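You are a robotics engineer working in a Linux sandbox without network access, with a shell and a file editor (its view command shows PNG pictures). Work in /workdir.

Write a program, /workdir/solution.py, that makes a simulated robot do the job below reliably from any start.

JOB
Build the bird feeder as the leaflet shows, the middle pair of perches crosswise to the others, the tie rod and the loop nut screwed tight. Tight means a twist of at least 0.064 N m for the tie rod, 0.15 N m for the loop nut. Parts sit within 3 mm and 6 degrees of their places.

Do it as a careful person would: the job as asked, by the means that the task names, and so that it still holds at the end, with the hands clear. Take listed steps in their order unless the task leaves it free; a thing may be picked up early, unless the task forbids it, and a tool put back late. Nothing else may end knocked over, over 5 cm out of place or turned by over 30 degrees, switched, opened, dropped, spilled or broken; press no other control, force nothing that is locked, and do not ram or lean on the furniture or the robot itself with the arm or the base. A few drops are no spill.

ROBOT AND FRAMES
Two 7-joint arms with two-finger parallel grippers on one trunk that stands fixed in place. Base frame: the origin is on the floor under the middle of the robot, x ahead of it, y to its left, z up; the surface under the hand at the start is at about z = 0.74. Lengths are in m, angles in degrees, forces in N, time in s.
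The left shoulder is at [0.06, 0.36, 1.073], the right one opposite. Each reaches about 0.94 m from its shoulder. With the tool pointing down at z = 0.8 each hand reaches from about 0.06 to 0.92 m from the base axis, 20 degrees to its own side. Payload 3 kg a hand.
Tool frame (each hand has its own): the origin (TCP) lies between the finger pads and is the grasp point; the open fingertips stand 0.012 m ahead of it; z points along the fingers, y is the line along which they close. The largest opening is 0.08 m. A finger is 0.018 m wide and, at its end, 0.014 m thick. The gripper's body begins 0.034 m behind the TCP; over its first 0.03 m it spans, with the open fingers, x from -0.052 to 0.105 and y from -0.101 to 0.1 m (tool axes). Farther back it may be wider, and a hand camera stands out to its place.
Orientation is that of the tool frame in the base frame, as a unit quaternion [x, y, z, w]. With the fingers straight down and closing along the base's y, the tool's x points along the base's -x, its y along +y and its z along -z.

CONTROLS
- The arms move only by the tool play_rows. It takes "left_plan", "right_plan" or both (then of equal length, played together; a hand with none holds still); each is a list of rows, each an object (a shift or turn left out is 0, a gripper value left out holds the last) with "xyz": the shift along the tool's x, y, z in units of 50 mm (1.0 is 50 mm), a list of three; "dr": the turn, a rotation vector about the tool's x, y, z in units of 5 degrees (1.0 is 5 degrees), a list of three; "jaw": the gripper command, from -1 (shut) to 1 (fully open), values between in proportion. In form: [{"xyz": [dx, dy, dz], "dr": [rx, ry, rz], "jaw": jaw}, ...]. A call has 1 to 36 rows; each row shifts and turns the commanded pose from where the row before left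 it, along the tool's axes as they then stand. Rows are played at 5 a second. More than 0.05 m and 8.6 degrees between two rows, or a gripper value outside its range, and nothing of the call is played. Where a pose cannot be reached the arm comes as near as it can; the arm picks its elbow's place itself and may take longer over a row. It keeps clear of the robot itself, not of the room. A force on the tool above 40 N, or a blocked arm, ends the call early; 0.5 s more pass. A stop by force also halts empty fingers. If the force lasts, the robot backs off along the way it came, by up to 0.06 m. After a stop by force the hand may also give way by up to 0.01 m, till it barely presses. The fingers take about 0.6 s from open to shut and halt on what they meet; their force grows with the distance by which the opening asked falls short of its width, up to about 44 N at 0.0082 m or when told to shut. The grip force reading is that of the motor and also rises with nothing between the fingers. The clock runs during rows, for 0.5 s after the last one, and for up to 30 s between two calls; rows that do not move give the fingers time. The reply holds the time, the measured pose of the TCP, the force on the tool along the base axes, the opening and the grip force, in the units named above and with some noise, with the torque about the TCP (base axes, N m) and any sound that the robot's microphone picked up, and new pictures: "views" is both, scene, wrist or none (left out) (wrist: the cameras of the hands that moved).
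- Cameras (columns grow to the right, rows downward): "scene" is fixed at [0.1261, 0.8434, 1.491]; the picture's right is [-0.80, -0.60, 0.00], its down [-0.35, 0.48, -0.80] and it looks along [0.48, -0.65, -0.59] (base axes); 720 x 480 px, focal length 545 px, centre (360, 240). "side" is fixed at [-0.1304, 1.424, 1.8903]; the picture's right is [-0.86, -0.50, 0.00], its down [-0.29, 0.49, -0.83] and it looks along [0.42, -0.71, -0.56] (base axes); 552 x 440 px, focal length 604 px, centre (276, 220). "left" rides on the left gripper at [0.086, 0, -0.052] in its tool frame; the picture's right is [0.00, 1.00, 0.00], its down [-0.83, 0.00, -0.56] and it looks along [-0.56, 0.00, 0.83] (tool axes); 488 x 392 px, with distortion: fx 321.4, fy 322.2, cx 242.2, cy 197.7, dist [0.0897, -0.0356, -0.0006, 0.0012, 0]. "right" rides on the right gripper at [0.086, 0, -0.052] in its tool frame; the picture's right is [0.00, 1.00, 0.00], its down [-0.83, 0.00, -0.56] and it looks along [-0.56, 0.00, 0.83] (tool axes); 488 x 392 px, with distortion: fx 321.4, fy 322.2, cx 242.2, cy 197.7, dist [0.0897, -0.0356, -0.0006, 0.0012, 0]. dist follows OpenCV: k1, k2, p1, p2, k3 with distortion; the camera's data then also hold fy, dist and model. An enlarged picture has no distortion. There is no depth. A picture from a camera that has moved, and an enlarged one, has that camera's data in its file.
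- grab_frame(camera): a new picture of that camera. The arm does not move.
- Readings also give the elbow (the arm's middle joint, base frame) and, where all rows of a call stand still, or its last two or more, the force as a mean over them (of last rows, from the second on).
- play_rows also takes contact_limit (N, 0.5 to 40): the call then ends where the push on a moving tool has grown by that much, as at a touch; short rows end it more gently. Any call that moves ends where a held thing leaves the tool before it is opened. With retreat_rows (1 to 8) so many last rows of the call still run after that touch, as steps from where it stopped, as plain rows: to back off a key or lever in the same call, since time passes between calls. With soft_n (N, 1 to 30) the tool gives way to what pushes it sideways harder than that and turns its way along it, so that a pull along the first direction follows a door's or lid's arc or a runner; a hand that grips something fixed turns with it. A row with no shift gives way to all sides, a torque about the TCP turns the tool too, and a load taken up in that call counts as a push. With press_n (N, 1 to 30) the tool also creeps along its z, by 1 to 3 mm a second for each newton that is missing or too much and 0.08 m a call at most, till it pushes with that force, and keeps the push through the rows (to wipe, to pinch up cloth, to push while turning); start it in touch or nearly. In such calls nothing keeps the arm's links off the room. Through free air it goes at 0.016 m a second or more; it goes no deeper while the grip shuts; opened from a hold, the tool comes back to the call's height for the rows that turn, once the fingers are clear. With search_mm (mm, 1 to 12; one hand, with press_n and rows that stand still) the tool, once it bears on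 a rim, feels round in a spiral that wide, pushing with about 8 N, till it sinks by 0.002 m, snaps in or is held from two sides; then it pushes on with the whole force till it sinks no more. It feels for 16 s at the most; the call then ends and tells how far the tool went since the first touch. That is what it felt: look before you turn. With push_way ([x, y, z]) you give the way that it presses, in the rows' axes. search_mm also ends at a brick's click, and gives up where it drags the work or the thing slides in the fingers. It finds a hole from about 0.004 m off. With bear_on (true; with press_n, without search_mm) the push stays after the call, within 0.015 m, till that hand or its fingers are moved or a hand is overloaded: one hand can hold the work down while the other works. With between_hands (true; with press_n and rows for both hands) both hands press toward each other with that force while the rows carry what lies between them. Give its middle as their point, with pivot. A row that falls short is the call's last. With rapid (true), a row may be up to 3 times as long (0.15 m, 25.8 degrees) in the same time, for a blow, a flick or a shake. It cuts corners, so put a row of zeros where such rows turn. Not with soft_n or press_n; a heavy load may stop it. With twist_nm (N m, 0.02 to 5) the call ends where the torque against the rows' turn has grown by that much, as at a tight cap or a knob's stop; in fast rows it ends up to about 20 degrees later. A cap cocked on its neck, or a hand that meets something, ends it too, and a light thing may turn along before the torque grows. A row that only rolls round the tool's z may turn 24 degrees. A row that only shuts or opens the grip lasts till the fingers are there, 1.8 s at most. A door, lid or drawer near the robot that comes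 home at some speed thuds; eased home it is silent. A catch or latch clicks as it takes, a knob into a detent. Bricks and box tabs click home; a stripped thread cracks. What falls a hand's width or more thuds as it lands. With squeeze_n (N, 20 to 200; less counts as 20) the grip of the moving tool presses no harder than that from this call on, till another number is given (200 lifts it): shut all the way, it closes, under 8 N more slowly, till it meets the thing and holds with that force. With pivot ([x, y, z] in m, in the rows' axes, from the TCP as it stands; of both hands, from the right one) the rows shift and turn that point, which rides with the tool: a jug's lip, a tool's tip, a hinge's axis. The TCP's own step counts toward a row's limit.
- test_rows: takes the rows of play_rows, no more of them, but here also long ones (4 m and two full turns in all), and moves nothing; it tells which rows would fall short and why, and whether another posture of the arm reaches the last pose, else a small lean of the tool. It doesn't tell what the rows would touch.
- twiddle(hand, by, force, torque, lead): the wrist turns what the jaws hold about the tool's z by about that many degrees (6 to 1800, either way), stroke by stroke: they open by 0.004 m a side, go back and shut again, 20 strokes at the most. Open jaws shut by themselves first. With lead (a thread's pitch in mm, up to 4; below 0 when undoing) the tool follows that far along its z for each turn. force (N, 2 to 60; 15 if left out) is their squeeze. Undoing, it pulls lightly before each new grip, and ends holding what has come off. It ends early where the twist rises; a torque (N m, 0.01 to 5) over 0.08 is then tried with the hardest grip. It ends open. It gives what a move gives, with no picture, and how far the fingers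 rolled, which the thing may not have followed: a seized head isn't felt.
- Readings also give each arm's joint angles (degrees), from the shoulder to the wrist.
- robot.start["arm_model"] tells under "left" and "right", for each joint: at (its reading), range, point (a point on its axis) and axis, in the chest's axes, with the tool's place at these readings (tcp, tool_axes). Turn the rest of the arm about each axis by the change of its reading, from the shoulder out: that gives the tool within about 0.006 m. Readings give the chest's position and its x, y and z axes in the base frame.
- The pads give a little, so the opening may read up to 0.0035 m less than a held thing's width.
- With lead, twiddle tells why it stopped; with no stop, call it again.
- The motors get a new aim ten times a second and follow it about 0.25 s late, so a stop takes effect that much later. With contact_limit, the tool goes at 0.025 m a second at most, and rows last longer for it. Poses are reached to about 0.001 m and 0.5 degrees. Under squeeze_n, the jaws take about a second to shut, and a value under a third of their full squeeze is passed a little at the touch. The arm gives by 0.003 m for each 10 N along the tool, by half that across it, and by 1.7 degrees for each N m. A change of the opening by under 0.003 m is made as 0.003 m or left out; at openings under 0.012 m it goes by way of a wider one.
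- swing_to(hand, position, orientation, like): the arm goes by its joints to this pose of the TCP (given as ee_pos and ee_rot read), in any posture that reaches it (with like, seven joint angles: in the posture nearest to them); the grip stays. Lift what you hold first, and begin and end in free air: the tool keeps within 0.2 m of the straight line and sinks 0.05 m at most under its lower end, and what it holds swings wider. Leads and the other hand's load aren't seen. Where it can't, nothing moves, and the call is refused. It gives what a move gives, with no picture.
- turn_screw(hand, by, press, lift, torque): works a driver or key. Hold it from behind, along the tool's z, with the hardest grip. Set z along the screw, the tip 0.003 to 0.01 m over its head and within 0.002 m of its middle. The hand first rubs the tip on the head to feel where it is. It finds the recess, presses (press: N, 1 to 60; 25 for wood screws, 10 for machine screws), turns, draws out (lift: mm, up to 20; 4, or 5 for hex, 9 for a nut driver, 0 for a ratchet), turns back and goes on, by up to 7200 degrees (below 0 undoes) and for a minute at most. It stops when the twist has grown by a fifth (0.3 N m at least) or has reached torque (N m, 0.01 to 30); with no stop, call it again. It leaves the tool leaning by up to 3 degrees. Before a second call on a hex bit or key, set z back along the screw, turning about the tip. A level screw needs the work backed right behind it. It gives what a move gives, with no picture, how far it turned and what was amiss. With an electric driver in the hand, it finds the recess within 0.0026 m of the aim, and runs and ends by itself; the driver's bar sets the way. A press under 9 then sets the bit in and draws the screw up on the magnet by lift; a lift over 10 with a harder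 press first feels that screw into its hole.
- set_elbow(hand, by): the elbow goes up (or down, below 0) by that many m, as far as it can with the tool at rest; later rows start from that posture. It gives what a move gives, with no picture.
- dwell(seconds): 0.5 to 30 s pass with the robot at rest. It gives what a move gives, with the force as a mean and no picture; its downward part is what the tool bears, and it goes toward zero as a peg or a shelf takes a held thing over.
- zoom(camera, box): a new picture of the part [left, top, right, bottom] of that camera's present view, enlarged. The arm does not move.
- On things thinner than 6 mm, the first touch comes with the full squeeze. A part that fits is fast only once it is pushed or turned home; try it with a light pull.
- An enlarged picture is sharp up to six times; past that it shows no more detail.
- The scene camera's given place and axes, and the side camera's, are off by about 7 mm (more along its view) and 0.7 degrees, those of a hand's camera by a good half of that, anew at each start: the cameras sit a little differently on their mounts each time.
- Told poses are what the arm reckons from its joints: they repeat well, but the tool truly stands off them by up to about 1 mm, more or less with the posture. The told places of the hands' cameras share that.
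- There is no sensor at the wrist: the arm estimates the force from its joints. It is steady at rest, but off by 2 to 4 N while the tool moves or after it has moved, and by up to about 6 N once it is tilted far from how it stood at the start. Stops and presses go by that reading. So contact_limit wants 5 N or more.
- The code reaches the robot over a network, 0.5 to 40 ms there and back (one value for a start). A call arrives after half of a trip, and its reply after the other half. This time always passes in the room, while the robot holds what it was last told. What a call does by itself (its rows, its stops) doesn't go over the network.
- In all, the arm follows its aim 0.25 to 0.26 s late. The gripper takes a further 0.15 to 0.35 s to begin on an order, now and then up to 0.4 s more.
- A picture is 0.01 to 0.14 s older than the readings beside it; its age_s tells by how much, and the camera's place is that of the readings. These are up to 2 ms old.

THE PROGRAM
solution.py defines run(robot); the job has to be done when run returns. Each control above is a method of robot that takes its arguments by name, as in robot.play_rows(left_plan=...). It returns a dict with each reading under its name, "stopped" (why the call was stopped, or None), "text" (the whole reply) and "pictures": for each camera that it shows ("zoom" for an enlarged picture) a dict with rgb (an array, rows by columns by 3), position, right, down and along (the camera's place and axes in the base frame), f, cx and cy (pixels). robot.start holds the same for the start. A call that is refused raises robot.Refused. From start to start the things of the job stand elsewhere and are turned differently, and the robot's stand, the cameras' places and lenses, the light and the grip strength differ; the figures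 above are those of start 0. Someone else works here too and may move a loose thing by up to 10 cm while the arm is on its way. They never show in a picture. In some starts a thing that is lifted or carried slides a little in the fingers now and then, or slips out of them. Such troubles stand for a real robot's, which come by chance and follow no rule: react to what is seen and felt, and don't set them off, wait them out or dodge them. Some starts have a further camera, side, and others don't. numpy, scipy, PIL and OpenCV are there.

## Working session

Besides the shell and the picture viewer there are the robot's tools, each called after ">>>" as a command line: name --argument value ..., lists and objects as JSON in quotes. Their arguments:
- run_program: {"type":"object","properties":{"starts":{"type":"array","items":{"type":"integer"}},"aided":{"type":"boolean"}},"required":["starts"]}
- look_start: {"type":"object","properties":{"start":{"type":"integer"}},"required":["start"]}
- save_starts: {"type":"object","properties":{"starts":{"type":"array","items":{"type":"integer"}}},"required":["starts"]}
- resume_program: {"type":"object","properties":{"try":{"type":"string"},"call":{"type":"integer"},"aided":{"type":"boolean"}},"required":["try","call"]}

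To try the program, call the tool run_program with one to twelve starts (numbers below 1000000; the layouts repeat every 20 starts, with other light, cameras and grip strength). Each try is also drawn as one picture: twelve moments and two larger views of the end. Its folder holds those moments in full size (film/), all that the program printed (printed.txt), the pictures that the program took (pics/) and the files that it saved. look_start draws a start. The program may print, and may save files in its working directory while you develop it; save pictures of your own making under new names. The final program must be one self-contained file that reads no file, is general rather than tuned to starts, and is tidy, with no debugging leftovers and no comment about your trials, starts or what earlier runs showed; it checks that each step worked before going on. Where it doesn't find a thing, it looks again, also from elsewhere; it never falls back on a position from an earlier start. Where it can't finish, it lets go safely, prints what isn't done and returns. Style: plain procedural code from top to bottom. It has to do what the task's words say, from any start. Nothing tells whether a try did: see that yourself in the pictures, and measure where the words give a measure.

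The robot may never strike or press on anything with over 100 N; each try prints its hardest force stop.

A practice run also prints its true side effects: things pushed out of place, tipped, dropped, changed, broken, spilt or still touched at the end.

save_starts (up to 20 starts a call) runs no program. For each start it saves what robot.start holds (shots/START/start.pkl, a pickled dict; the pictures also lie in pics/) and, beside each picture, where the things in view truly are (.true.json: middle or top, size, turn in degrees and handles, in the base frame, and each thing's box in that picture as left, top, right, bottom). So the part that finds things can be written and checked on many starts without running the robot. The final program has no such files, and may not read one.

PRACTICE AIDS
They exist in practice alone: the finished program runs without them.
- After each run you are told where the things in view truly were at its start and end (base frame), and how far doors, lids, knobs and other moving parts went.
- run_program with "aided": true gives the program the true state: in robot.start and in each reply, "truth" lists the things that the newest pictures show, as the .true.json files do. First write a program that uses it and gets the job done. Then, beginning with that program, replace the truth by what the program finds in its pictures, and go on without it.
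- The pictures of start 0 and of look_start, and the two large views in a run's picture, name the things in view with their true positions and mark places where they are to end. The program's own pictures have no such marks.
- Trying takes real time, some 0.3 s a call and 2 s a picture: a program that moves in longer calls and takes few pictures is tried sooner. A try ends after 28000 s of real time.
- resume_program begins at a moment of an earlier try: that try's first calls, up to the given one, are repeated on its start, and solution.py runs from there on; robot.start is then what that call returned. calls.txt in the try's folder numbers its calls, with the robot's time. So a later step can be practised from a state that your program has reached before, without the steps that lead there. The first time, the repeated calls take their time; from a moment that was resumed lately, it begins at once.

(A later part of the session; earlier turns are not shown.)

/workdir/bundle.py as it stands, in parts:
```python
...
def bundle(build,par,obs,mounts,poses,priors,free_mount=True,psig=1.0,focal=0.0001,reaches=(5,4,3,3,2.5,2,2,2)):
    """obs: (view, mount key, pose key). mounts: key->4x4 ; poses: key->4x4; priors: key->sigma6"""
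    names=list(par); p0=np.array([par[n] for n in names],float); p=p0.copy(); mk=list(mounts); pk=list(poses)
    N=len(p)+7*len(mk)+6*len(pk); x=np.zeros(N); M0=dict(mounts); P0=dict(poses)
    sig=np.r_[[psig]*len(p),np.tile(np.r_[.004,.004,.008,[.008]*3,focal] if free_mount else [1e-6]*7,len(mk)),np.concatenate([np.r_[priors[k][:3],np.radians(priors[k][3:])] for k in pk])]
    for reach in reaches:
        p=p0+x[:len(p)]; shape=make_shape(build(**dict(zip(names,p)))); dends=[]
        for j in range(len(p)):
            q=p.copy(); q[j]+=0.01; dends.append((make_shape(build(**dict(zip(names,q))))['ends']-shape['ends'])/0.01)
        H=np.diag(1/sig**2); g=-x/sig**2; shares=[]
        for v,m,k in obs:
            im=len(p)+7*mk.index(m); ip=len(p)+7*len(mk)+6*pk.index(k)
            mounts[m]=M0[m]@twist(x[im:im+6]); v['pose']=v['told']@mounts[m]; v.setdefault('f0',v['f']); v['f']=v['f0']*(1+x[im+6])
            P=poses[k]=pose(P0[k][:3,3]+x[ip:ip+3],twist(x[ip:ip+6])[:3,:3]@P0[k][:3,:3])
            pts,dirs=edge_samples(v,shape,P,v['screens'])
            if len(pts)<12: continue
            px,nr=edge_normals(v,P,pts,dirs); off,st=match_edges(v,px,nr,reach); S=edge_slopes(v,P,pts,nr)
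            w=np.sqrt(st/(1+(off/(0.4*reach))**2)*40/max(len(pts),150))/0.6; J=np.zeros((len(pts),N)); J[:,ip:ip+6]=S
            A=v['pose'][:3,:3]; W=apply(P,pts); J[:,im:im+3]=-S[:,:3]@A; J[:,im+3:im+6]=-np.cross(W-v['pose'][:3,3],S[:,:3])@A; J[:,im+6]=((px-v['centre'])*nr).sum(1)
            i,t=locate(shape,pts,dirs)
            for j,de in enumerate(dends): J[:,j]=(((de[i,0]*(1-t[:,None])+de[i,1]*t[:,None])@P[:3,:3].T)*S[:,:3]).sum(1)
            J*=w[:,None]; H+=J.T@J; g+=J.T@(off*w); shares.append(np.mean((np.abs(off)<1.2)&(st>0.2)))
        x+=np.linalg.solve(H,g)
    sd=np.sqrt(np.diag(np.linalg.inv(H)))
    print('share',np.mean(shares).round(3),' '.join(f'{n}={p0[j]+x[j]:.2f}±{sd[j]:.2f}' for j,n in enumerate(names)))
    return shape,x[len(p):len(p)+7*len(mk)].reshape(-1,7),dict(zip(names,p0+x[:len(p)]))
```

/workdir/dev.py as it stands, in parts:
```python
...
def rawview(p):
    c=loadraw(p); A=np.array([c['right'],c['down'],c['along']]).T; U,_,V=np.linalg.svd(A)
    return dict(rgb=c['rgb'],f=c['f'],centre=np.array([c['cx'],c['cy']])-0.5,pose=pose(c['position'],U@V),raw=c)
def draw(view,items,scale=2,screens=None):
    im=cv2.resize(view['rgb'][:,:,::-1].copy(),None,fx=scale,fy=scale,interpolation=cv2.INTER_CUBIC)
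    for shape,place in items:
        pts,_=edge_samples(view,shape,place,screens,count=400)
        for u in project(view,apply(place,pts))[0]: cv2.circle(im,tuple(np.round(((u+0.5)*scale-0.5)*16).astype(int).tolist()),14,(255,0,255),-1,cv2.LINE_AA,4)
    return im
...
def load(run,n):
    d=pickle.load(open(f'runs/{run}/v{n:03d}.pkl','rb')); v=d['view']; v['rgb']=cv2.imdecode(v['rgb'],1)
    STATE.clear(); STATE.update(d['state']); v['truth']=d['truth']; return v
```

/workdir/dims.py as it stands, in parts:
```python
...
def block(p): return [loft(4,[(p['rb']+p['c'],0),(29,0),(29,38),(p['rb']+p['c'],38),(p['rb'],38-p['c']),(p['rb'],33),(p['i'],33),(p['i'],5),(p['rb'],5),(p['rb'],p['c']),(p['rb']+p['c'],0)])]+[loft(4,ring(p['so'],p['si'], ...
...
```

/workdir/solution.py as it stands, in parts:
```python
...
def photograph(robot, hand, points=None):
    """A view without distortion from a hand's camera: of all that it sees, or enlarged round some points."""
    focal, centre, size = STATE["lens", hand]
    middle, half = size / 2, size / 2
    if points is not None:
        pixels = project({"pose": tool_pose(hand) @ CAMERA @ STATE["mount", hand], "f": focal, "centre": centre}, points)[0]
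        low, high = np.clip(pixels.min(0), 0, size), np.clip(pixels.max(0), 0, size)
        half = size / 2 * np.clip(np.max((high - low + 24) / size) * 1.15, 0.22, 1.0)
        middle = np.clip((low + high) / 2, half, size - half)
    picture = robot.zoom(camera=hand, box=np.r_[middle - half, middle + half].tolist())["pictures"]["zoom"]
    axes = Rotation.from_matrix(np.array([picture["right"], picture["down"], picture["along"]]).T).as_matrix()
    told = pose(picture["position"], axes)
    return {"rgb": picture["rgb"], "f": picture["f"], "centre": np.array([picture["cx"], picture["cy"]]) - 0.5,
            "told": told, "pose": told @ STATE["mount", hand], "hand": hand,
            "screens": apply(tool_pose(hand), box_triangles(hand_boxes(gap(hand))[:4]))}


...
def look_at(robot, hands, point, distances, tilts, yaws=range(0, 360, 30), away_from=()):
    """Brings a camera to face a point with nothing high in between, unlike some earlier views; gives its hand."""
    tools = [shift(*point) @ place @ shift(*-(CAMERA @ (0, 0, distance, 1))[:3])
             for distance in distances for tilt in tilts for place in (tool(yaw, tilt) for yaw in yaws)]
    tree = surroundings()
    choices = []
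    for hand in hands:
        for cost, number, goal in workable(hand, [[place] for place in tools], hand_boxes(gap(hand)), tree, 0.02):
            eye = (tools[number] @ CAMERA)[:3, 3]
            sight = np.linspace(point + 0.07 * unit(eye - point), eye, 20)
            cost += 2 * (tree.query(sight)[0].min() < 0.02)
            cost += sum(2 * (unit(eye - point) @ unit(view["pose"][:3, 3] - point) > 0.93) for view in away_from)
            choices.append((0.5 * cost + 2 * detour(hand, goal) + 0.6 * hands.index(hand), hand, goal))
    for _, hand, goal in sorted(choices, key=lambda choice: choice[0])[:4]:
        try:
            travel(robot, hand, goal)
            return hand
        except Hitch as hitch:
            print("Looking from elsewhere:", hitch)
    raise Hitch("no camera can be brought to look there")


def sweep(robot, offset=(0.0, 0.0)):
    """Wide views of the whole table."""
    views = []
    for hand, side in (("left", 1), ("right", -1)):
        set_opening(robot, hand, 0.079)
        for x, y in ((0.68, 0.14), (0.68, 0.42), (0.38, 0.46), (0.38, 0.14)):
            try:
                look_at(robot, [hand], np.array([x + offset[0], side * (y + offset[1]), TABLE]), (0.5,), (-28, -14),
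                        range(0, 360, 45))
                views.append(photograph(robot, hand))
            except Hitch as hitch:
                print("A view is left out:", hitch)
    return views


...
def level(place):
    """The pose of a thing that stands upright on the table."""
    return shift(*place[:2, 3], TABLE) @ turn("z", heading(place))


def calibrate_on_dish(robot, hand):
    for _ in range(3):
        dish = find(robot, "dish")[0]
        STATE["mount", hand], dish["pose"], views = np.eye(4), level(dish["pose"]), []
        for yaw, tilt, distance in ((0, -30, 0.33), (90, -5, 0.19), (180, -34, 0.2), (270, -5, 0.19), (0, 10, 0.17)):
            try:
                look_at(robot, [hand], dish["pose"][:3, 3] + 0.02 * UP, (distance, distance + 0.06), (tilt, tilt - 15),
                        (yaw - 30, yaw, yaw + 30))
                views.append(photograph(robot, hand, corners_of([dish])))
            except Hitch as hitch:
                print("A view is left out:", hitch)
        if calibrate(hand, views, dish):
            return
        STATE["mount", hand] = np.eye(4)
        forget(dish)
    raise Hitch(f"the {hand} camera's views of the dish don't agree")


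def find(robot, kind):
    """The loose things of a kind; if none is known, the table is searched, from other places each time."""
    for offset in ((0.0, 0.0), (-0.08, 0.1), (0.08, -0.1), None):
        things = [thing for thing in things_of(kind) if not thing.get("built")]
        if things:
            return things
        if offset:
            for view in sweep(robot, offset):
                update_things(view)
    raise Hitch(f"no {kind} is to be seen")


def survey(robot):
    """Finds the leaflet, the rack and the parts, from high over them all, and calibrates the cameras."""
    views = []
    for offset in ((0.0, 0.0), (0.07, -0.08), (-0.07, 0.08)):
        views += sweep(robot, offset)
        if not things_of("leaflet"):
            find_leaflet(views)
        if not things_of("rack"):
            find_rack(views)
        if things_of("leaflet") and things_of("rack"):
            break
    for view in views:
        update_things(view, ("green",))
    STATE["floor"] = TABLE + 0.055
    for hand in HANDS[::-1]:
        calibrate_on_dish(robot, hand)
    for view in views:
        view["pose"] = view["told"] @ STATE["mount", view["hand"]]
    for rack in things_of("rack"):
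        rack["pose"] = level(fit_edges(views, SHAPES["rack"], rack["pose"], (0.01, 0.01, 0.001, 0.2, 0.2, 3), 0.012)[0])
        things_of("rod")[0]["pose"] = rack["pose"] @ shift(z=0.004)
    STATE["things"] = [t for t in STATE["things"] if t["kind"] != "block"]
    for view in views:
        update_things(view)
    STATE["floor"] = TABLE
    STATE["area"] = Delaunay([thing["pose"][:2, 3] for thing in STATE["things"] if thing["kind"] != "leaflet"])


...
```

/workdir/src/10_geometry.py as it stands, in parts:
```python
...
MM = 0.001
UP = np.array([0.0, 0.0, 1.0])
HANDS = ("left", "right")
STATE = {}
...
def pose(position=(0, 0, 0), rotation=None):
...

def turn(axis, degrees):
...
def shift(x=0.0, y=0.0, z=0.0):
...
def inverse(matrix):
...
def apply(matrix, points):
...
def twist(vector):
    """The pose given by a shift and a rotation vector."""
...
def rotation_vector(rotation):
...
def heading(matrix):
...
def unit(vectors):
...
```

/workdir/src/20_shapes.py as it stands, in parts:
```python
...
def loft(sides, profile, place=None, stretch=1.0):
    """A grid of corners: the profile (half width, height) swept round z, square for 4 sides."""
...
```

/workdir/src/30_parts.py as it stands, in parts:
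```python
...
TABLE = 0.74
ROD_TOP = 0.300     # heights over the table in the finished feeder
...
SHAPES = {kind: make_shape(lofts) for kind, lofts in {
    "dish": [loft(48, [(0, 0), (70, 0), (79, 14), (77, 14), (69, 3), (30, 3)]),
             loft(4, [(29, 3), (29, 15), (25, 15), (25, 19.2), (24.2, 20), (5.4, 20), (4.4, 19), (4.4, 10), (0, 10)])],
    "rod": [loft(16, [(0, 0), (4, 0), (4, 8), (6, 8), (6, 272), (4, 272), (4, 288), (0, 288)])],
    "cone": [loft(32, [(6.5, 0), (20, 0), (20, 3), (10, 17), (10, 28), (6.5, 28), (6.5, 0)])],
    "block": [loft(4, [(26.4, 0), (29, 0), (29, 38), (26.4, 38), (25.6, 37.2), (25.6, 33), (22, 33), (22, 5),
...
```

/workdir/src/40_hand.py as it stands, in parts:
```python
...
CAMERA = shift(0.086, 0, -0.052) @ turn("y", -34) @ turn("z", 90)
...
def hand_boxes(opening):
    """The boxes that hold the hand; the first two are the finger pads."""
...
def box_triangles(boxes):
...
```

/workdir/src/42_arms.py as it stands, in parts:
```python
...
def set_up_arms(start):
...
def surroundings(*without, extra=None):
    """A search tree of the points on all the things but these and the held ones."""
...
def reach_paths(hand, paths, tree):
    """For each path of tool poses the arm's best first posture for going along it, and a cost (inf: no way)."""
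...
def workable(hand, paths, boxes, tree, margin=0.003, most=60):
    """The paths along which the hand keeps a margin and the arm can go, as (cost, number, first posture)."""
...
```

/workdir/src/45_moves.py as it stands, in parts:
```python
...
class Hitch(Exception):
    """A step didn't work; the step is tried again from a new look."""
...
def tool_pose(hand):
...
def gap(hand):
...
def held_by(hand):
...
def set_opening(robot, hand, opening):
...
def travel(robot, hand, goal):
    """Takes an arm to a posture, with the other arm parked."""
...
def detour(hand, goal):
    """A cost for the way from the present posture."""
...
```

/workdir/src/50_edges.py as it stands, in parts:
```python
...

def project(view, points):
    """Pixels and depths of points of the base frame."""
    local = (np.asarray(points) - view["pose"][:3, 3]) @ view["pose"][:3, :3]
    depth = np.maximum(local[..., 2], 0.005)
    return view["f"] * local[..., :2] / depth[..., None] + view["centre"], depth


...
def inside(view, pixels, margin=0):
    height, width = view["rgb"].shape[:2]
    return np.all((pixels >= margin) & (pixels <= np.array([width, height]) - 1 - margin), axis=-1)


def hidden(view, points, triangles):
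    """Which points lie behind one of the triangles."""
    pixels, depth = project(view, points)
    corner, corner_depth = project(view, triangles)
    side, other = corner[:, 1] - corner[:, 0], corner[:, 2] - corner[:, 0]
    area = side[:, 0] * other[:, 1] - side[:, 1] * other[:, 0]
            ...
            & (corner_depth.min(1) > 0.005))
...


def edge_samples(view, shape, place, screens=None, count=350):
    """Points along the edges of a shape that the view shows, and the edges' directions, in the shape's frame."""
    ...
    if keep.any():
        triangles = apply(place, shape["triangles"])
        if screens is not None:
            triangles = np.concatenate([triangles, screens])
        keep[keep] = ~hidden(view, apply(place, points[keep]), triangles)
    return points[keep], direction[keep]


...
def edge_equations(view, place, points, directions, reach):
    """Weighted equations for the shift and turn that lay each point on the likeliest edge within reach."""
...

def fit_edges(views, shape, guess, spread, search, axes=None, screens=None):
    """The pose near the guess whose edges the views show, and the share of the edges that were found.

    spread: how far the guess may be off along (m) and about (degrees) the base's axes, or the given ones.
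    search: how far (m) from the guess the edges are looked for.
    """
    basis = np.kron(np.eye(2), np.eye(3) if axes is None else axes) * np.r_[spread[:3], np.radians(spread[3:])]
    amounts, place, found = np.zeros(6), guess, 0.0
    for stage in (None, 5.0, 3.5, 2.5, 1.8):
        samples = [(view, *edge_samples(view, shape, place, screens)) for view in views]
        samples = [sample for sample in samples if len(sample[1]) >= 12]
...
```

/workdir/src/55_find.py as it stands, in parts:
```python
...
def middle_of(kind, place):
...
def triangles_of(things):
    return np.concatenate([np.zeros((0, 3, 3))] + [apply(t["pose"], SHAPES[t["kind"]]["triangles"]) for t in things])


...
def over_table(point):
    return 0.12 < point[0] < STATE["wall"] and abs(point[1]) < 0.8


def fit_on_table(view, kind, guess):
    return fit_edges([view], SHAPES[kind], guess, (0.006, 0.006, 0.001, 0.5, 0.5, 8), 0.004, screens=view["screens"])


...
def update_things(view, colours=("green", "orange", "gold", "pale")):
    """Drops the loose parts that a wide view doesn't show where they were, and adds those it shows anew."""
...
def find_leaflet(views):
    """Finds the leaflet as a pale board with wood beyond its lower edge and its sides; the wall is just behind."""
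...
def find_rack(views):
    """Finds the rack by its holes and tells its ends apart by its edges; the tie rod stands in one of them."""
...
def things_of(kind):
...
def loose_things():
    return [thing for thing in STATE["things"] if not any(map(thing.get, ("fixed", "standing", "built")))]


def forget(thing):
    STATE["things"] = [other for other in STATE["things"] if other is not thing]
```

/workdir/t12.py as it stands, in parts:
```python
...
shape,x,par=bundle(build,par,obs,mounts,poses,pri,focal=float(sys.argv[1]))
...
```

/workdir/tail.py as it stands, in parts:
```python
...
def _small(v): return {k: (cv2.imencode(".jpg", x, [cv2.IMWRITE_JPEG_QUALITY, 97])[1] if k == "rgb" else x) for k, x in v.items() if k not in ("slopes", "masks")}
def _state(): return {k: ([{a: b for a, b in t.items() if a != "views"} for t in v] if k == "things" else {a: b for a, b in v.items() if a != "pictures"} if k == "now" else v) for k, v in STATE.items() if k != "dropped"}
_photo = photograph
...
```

View /workdir/v/a.png

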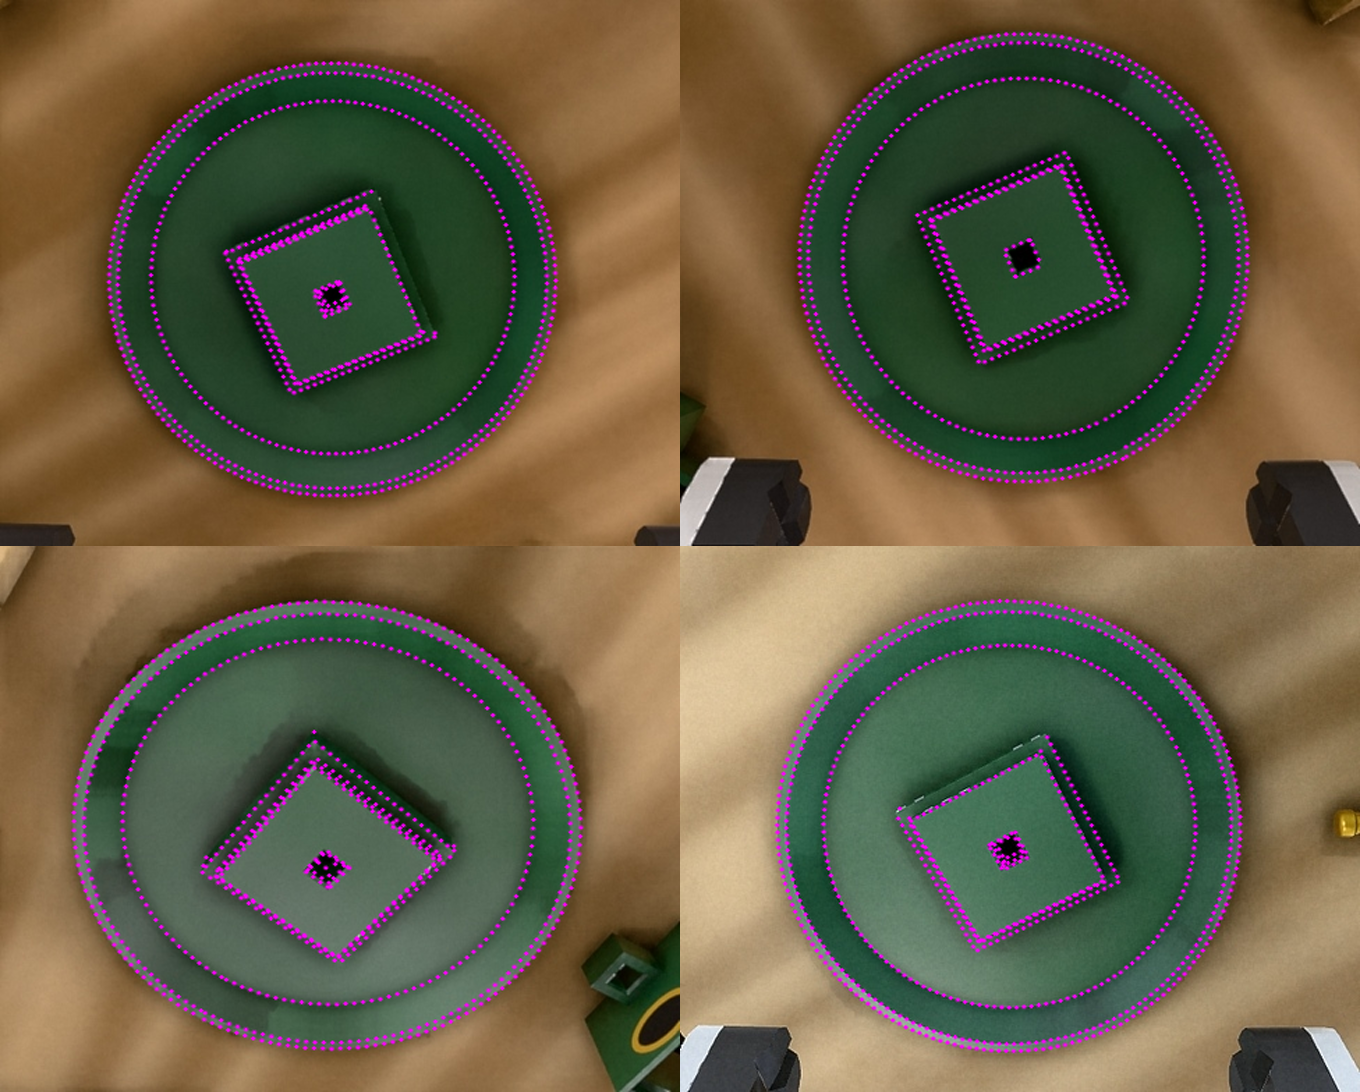

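```bash
cd /workdir
python3 - <<'E'
import re
def sub(p,a,b,c=1):
    s=open(p).read(); assert a in s,(p,a); open(p,'w').write(s.replace(a,b) if c==0 else s.replace(a,b,c))
sub('src/30_parts.py','''[loft(48, [(0, 0), (70, 0), (79, 14), (77, 14), (69, 3), (30, 3)]),
             loft(4, [(29, 3), (29, 15), (25, 15), (25, 19.2), (24.2, 20), (5.4, 20), (4.4, 19), (4.4, 10), (0, 10)])]''',
'''[loft(48, [(0, 0), (71, 0), (80.1, 16.3), (77, 16.3), (68, 5.2), (30, 5.2)]),
             loft(4, [(29, 5.2), (29, 15), (25.2, 15), (25.2, 19.3), (24.5, 20), (5, 20), (4, 19), (4, 10), (0, 10)])]''')
# screens are per view now
sub('src/50_edges.py','edge_samples(view, shape, place, screens)) for view in views]','edge_samples(view, shape, place, others)) for view in views]')
sub('src/50_edges.py','def edge_samples(view, shape, place, screens=None, count=350):','def edge_samples(view, shape, place, others=NOTHING, count=350):')
sub('src/50_edges.py','''        triangles = apply(place, shape["triangles"])
        if screens is not None:
            triangles = np.concatenate([triangles, screens])
''','''        triangles = np.concatenate([apply(place, shape["triangles"]), view["screens"], others])
''')
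sub('src/50_edges.py','def fit_edges(views, shape, guess, spread, search, axes=None, screens=None):','def fit_edges(views, shape, guess, spread, search, axes=np.eye(3), others=NOTHING):')
sub('src/50_edges.py','np.eye(3) if axes is None else axes','axes')
sub('src/50_edges.py','''    search: how far (m) from the guess the edges are looked for.
''','''    search: how far (m) from the guess the edges are looked for. others: triangles that may hide edges.
''')
sub('src/50_edges.py','''def project(view''','''NOTHING = np.zeros((0, 3, 3))


def project(view''')
sub('src/55_find.py','0.004, screens=view["screens"])','0.004)')
sub('src/55_find.py','''search,
                                         screens=view["screens"])''','search)')
sub('src/55_find.py','np.concatenate([np.zeros((0, 3, 3))] +','np.concatenate([NOTHING] +')
sub('src/55_find.py','''    return 0.12 < point[0] < STATE["wall"] and abs(point[1]) < 0.8
''','''    return 0.17 < point[0] < STATE["wall"] and abs(point[1]) < 0.8
''')
sub('src/55_find.py','''def forget(thing):''','''def built_things():
    return [thing for thing in STATE["things"] if thing.get("built")]


def forget(thing):''')
sub('src/55_find.py','''("fixed", "standing", "built")))]''','''("fixed", "standing", "built", "hand")))]''')
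E
cat > src/60_look.py <<'E'
# ---------------------------------------------------------------- looking with the hand cameras

SEEN = 0.33         # the share of a thing's edges that a picture has to show


def view_from(hand, place):
    """What a hand's camera takes in with the tool at a pose, without a picture."""
    focal, centre, size = STATE["lens", hand]
    fingers = [(frame, half + (2 * MM, 0, MM)) for frame, half in hand_boxes(gap(hand))[:4]]
    return {"pose": place @ CAMERA @ STATE["mount", hand], "f": focal, "centre": centre, "size": size, "hand": hand,
            "screens": apply(place, box_triangles(fingers))}


def photograph(robot, hand, points=None):
    """A view without distortion from a hand's camera: of all that it sees, or enlarged round some points."""
    view = view_from(hand, tool_pose(hand))
    size = view["size"]
    middle, half = size / 2, size / 2
    if points is not None:
        pixels = project(view, points)[0]
        low, high = np.clip(pixels.min(0), 0, size), np.clip(pixels.max(0), 0, size)
        half = size / 2 * np.clip(np.max((high - low + 24) / size) * 1.15, 0.22, 1.0)
        middle = np.clip((low + high) / 2, half, size - half)
    picture = robot.zoom(camera=hand, box=np.r_[middle - half, middle + half].tolist())["pictures"]["zoom"]
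    axes = Rotation.from_matrix(np.array([picture["right"], picture["down"], picture["along"]]).T).as_matrix()
    told = pose(picture["position"], axes)
    view.update(rgb=picture["rgb"], f=picture["f"], centre=np.array([picture["cx"], picture["cy"]]) - 0.5,
                size=np.array(picture["rgb"].shape[1::-1]), told=told, pose=told @ STATE["mount", hand])
    return view


def corners_of(things):
    return np.concatenate([apply(thing["pose"], SHAPES[thing["kind"]]["corners"]) for thing in things])


def joined(things, frame):
    """The shapes of some things as one, in a frame."""
    parts = [(SHAPES[thing["kind"]], inverse(frame) @ thing["pose"]) for thing in things]
    return {"triangles": np.concatenate([apply(place, shape["triangles"]) for shape, place in parts]),
            "ends": np.concatenate([apply(place, shape["ends"]) for shape, place in parts]),
            "normals": np.concatenate([shape["normals"] @ place[:3, :3].T for shape, place in parts]),
            "crease": np.concatenate([shape["crease"] for shape, _ in parts])}


def measure(views, things, frame, spread, search):
    """The motion that takes some things, as one, to where the views show them, and the share of edges found.

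    spread: how far (mm, degrees) they may be off along and about the frame's axes. search: in mm.
    """
    others = triangles_of(t for t in STATE["things"] if not any(t is thing for thing in things))
    place, share = fit_edges(views, joined(things, frame), frame, np.multiply(spread, [MM] * 3 + [1] * 3), search * MM,
                             frame[:3, :3], others)
    return place @ inverse(frame), share


def move_things(things, motion):
    for thing in things:
        thing["pose"] = motion @ thing["pose"]


def free_hands(point):
    """The empty hands, the one nearer to a point first."""
    return [hand for hand in (HANDS if point[1] > 0 else HANDS[::-1]) if not held_by(hand)]


def look_at(robot, hands, point, distances, tilts, yaws=range(0, 360, 30), away_from=()):
    """Brings a camera to face a point with nothing high in between, unlike some earlier views; gives its hand."""
    tools = [shift(*point) @ place @ shift(*-(CAMERA @ (0, 0, distance, 1))[:3])
             for distance in distances for tilt in tilts for place in (tool(yaw, tilt) for yaw in yaws)]
    tree = surroundings()
    choices = []
    for hand in hands:
        for cost, number, goal in workable(hand, [[place] for place in tools], hand_boxes(gap(hand)), tree, 0.02):
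            eye = (tools[number] @ CAMERA)[:3, 3]
            sight = np.linspace(point + 0.07 * unit(eye - point), eye, 20)
            cost += 2 * (tree.query(sight)[0].min() < 0.02)
            cost += sum(4 * (unit(eye - point) @ unit(view["pose"][:3, 3] - point) > 0.88) for view in away_from)
            choices.append((0.5 * cost + 2 * detour(hand, goal) + 0.6 * hands.index(hand), hand, goal))
    for _, hand, goal in sorted(choices, key=lambda choice: choice[0])[:4]:
        try:
            travel(robot, hand, goal)
            return hand
        except Hitch as hitch:
            print("Looking from elsewhere:", hitch)
    raise Hitch("no camera can be brought to look there")


def sweep(robot, offset=(0.0, 0.0)):
    """Wide views of the whole table."""
    views = []
    for hand in free_hands((0, 1)):
        side = 1 if hand == "left" else -1
        set_opening(robot, hand, 0.079)
        for x, y in ((0.68, 0.14), (0.68, 0.42), (0.38, 0.46), (0.38, 0.14)):
            try:
                look_at(robot, [hand], np.array([x + offset[0], side * (y + offset[1]), TABLE]), (0.5,), (-28, -14),
                        range(0, 360, 45))
                views.append(photograph(robot, hand))
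            except Hitch as hitch:
                print("A view is left out:", hitch)
    return views


def calibrate(hand, views, dish):
    """Finds how the camera sits on its mount, and where the dish is, from views of the dish; tells if they agree."""
    prior = np.diag(1 / np.r_[0.003, 0.003, 0.007, np.radians([0.3] * 3), 0.02, 0.02, 0.0005, np.radians([0.05, 0.05, 5])])
    amounts, guess = np.zeros(12), dish["pose"]
    for size in (0.008, 0.002):
        rows, values = [prior], [-prior @ amounts]
        for view in views:
            place, share = fit_edges([view], SHAPES["dish"], dish["pose"], (size, size, 1.3 * size, 1, 1, 3), 1.7 * size)
            if share < 0.5:
                continue
            matrix = edge_equations(view, place, *edge_samples(view, SHAPES["dish"], place), 1.8)[0]
            spread = np.linalg.inv(matrix.T @ matrix + np.eye(6)) + np.diag(np.r_[[0.0004] * 3, [0.002] * 3] ** 2)
            weights = np.linalg.cholesky(np.linalg.inv(spread)).T
            axes, lever = view["pose"][:3, :3], np.cross(np.eye(3), place[:3, 3] - view["pose"][:3, 3])
            rows.append(weights @ np.block([[-axes, lever @ axes, np.eye(3), np.zeros((3, 3))],
                                            [np.zeros((3, 3)), -axes, np.zeros((3, 3)), np.eye(3)]]))
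            values.append(weights @ np.r_[place[:3, 3] - dish["pose"][:3, 3],
                                          rotation_vector(place[:3, :3] @ dish["pose"][:3, :3].T)])
        matrix, offsets = np.vstack(rows), np.concatenate(values)
        change = np.linalg.lstsq(matrix, offsets, rcond=None)[0]
        amounts = amounts + change
        STATE["mount", hand] = twist(amounts[:6])
        dish["pose"] = pose(guess[:3, 3] + amounts[6:9], twist(amounts[6:])[:3, :3] @ guess[:3, :3])
        for view in views:
            view["pose"] = view["told"] @ STATE["mount", hand]
    return len(rows) > 3 and np.abs(matrix @ change - offsets).max() < 6


def level(place):
    """The pose of a thing that stands upright on the table."""
    return shift(*place[:2, 3], TABLE) @ turn("z", heading(place))


def calibrate_on_dish(robot, hand):
    for _ in range(3):
        dish = find(robot, "dish")[0]
        STATE["mount", hand], dish["pose"], views = np.eye(4), level(dish["pose"]), []
        for yaw, tilt, distance in ((0, -30, 0.33), (90, -5, 0.19), (180, -34, 0.2), (270, -5, 0.19), (0, 10, 0.17)):
            try:
                look_at(robot, [hand], dish["pose"][:3, 3] + 0.02 * UP, (distance, distance + 0.06), (tilt, tilt - 15),
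                        (yaw - 30, yaw, yaw + 30))
                views.append(photograph(robot, hand, corners_of([dish])))
            except Hitch as hitch:
                print("A view is left out:", hitch)
        if calibrate(hand, views, dish):
            dish["pose"] = level(dish["pose"])
            return
        STATE["mount", hand] = np.eye(4)
        forget(dish)
    raise Hitch(f"the {hand} camera's views of the dish don't agree")


def find(robot, kind):
    """The loose things of a kind; if none is known, the table is searched, from other places each time."""
    for offset in ((0.0, 0.0), (-0.08, 0.1), (0.08, -0.1), None):
        things = [thing for thing in things_of(kind) if not thing.get("built")]
        if things:
            return things
        if offset:
            for view in sweep(robot, offset):
                update_things(view)
    raise Hitch(f"no {kind} is to be seen")


def look_closely(robot, thing, views=()):
    """Looks anew, from near by, at what lies where a loose thing was seen."""
    middle = middle_of(thing["kind"], thing["pose"])
    distance = 0.19 + 1.2 * SHAPES[thing["kind"]]["radius"]
    hand = look_at(robot, free_hands(middle), middle, (distance, distance + 0.05), (-20, -5), away_from=views)
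    set_opening(robot, hand, 0.079)
    view = photograph(robot, hand)
    for near in loose_things():
        if np.linalg.norm(middle_of(near["kind"], near["pose"]) - middle) < 0.025:
            forget(near)
    update_things(view)
    for near in loose_things():
        if np.linalg.norm(middle_of(near["kind"], near["pose"]) - middle) < 0.06:
            near["views"] = [view]


def survey(robot):
    """Finds the leaflet, the rack and the parts, from high over them all, and calibrates the cameras."""
    views = []
    for offset in ((0.0, 0.0), (0.07, -0.08), (-0.07, 0.08)):
        views += sweep(robot, offset)
        if not things_of("leaflet"):
            find_leaflet(views)
        if not things_of("rack"):
            find_rack(views)
        if things_of("leaflet") and things_of("rack"):
            break
    for view in views:
        update_things(view)
    STATE["floor"] = TABLE + 0.055
    for hand in HANDS[::-1]:
        calibrate_on_dish(robot, hand)
    max(things_of("dish"), key=lambda dish: dish["score"])["built"] = True
    for view in views:
        view["pose"] = view["told"] @ STATE["mount", view["hand"]]
    for rack in things_of("rack"):
        rack["pose"] = level(fit_edges(views, SHAPES["rack"], rack["pose"], (0.01, 0.01, 0.001, 0.2, 0.2, 3), 0.012)[0])
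        things_of("rod")[0]["pose"] = rack["pose"] @ shift(z=0.004)
    for thing in loose_things():
        forget(thing)
    for view in views:
        update_things(view)
    STATE["floor"] = TABLE
    STATE["area"] = Delaunay([thing["pose"][:2, 3] for thing in STATE["things"] if thing["kind"] != "leaflet"])


def begin(robot):
    STATE.clear()
    STATE.update(things=[], now=robot.start, floor=TABLE + ROD_TOP + 0.02, wall=1.0)
    set_up_arms(robot.start)
    for hand, side in (("left", 1), ("right", -1)):
        picture = robot.start["pictures"][hand]
        STATE["lens", hand] = picture["f"], np.array([picture["cx"], picture["cy"]]), np.array(picture["rgb"].shape[1::-1])
        STATE["mount", hand] = np.eye(4)
        STATE["home", hand] = reach_paths(hand, [[shift(0.33, 0.58 * side, 1.17) @ tool(0)]], surroundings())[0][0]


E
python3 - <<'E'
def sub(p,a,b):
    s=open(p).read(); assert a in s,(p,a); open(p,'w').write(s.replace(a,b,1))
sub('/workdir/src/50_edges.py','''    height, width = view["rgb"].shape[:2]
    return np.all((pixels >= margin) & (pixels <= np.array([width, height]) - 1 - margin), axis=-1)''','''    return np.all((pixels >= margin) & (pixels <= view["size"] - 1 - margin), axis=-1)''')
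sub('/workdir/dev.py',"v['truth']=d['truth']; return v","v['truth']=d['truth']; v['size']=np.array(v['rgb'].shape[1::-1]); return v")
sub('/workdir/dev.py',"def draw(view,items,scale=2,screens=None):","def draw(view,items,scale=2,screens=NOTHING):")
sub('/workdir/bundle.py',"edge_samples(v,shape,P,v['screens'])","edge_samples(v,shape,P,v.get('others',NOTHING))")
E
sed -n 1,12p runs/015_start0/calls.txt; grep -n "swing_to" runs/015_start0/calls.txt | wc -l
```

```text
1 2.0 s swing_to
2 3.6 s swing_to
3 3.6 s zoom
4 4.9 s swing_to
5 4.9 s zoom
6 7.2 s swing_to
7 7.2 s zoom
8 9.7 s swing_to
9 9.7 s zoom
10 12.4 s swing_to
11 15.4 s swing_to
12 15.4 s zoom
21
```

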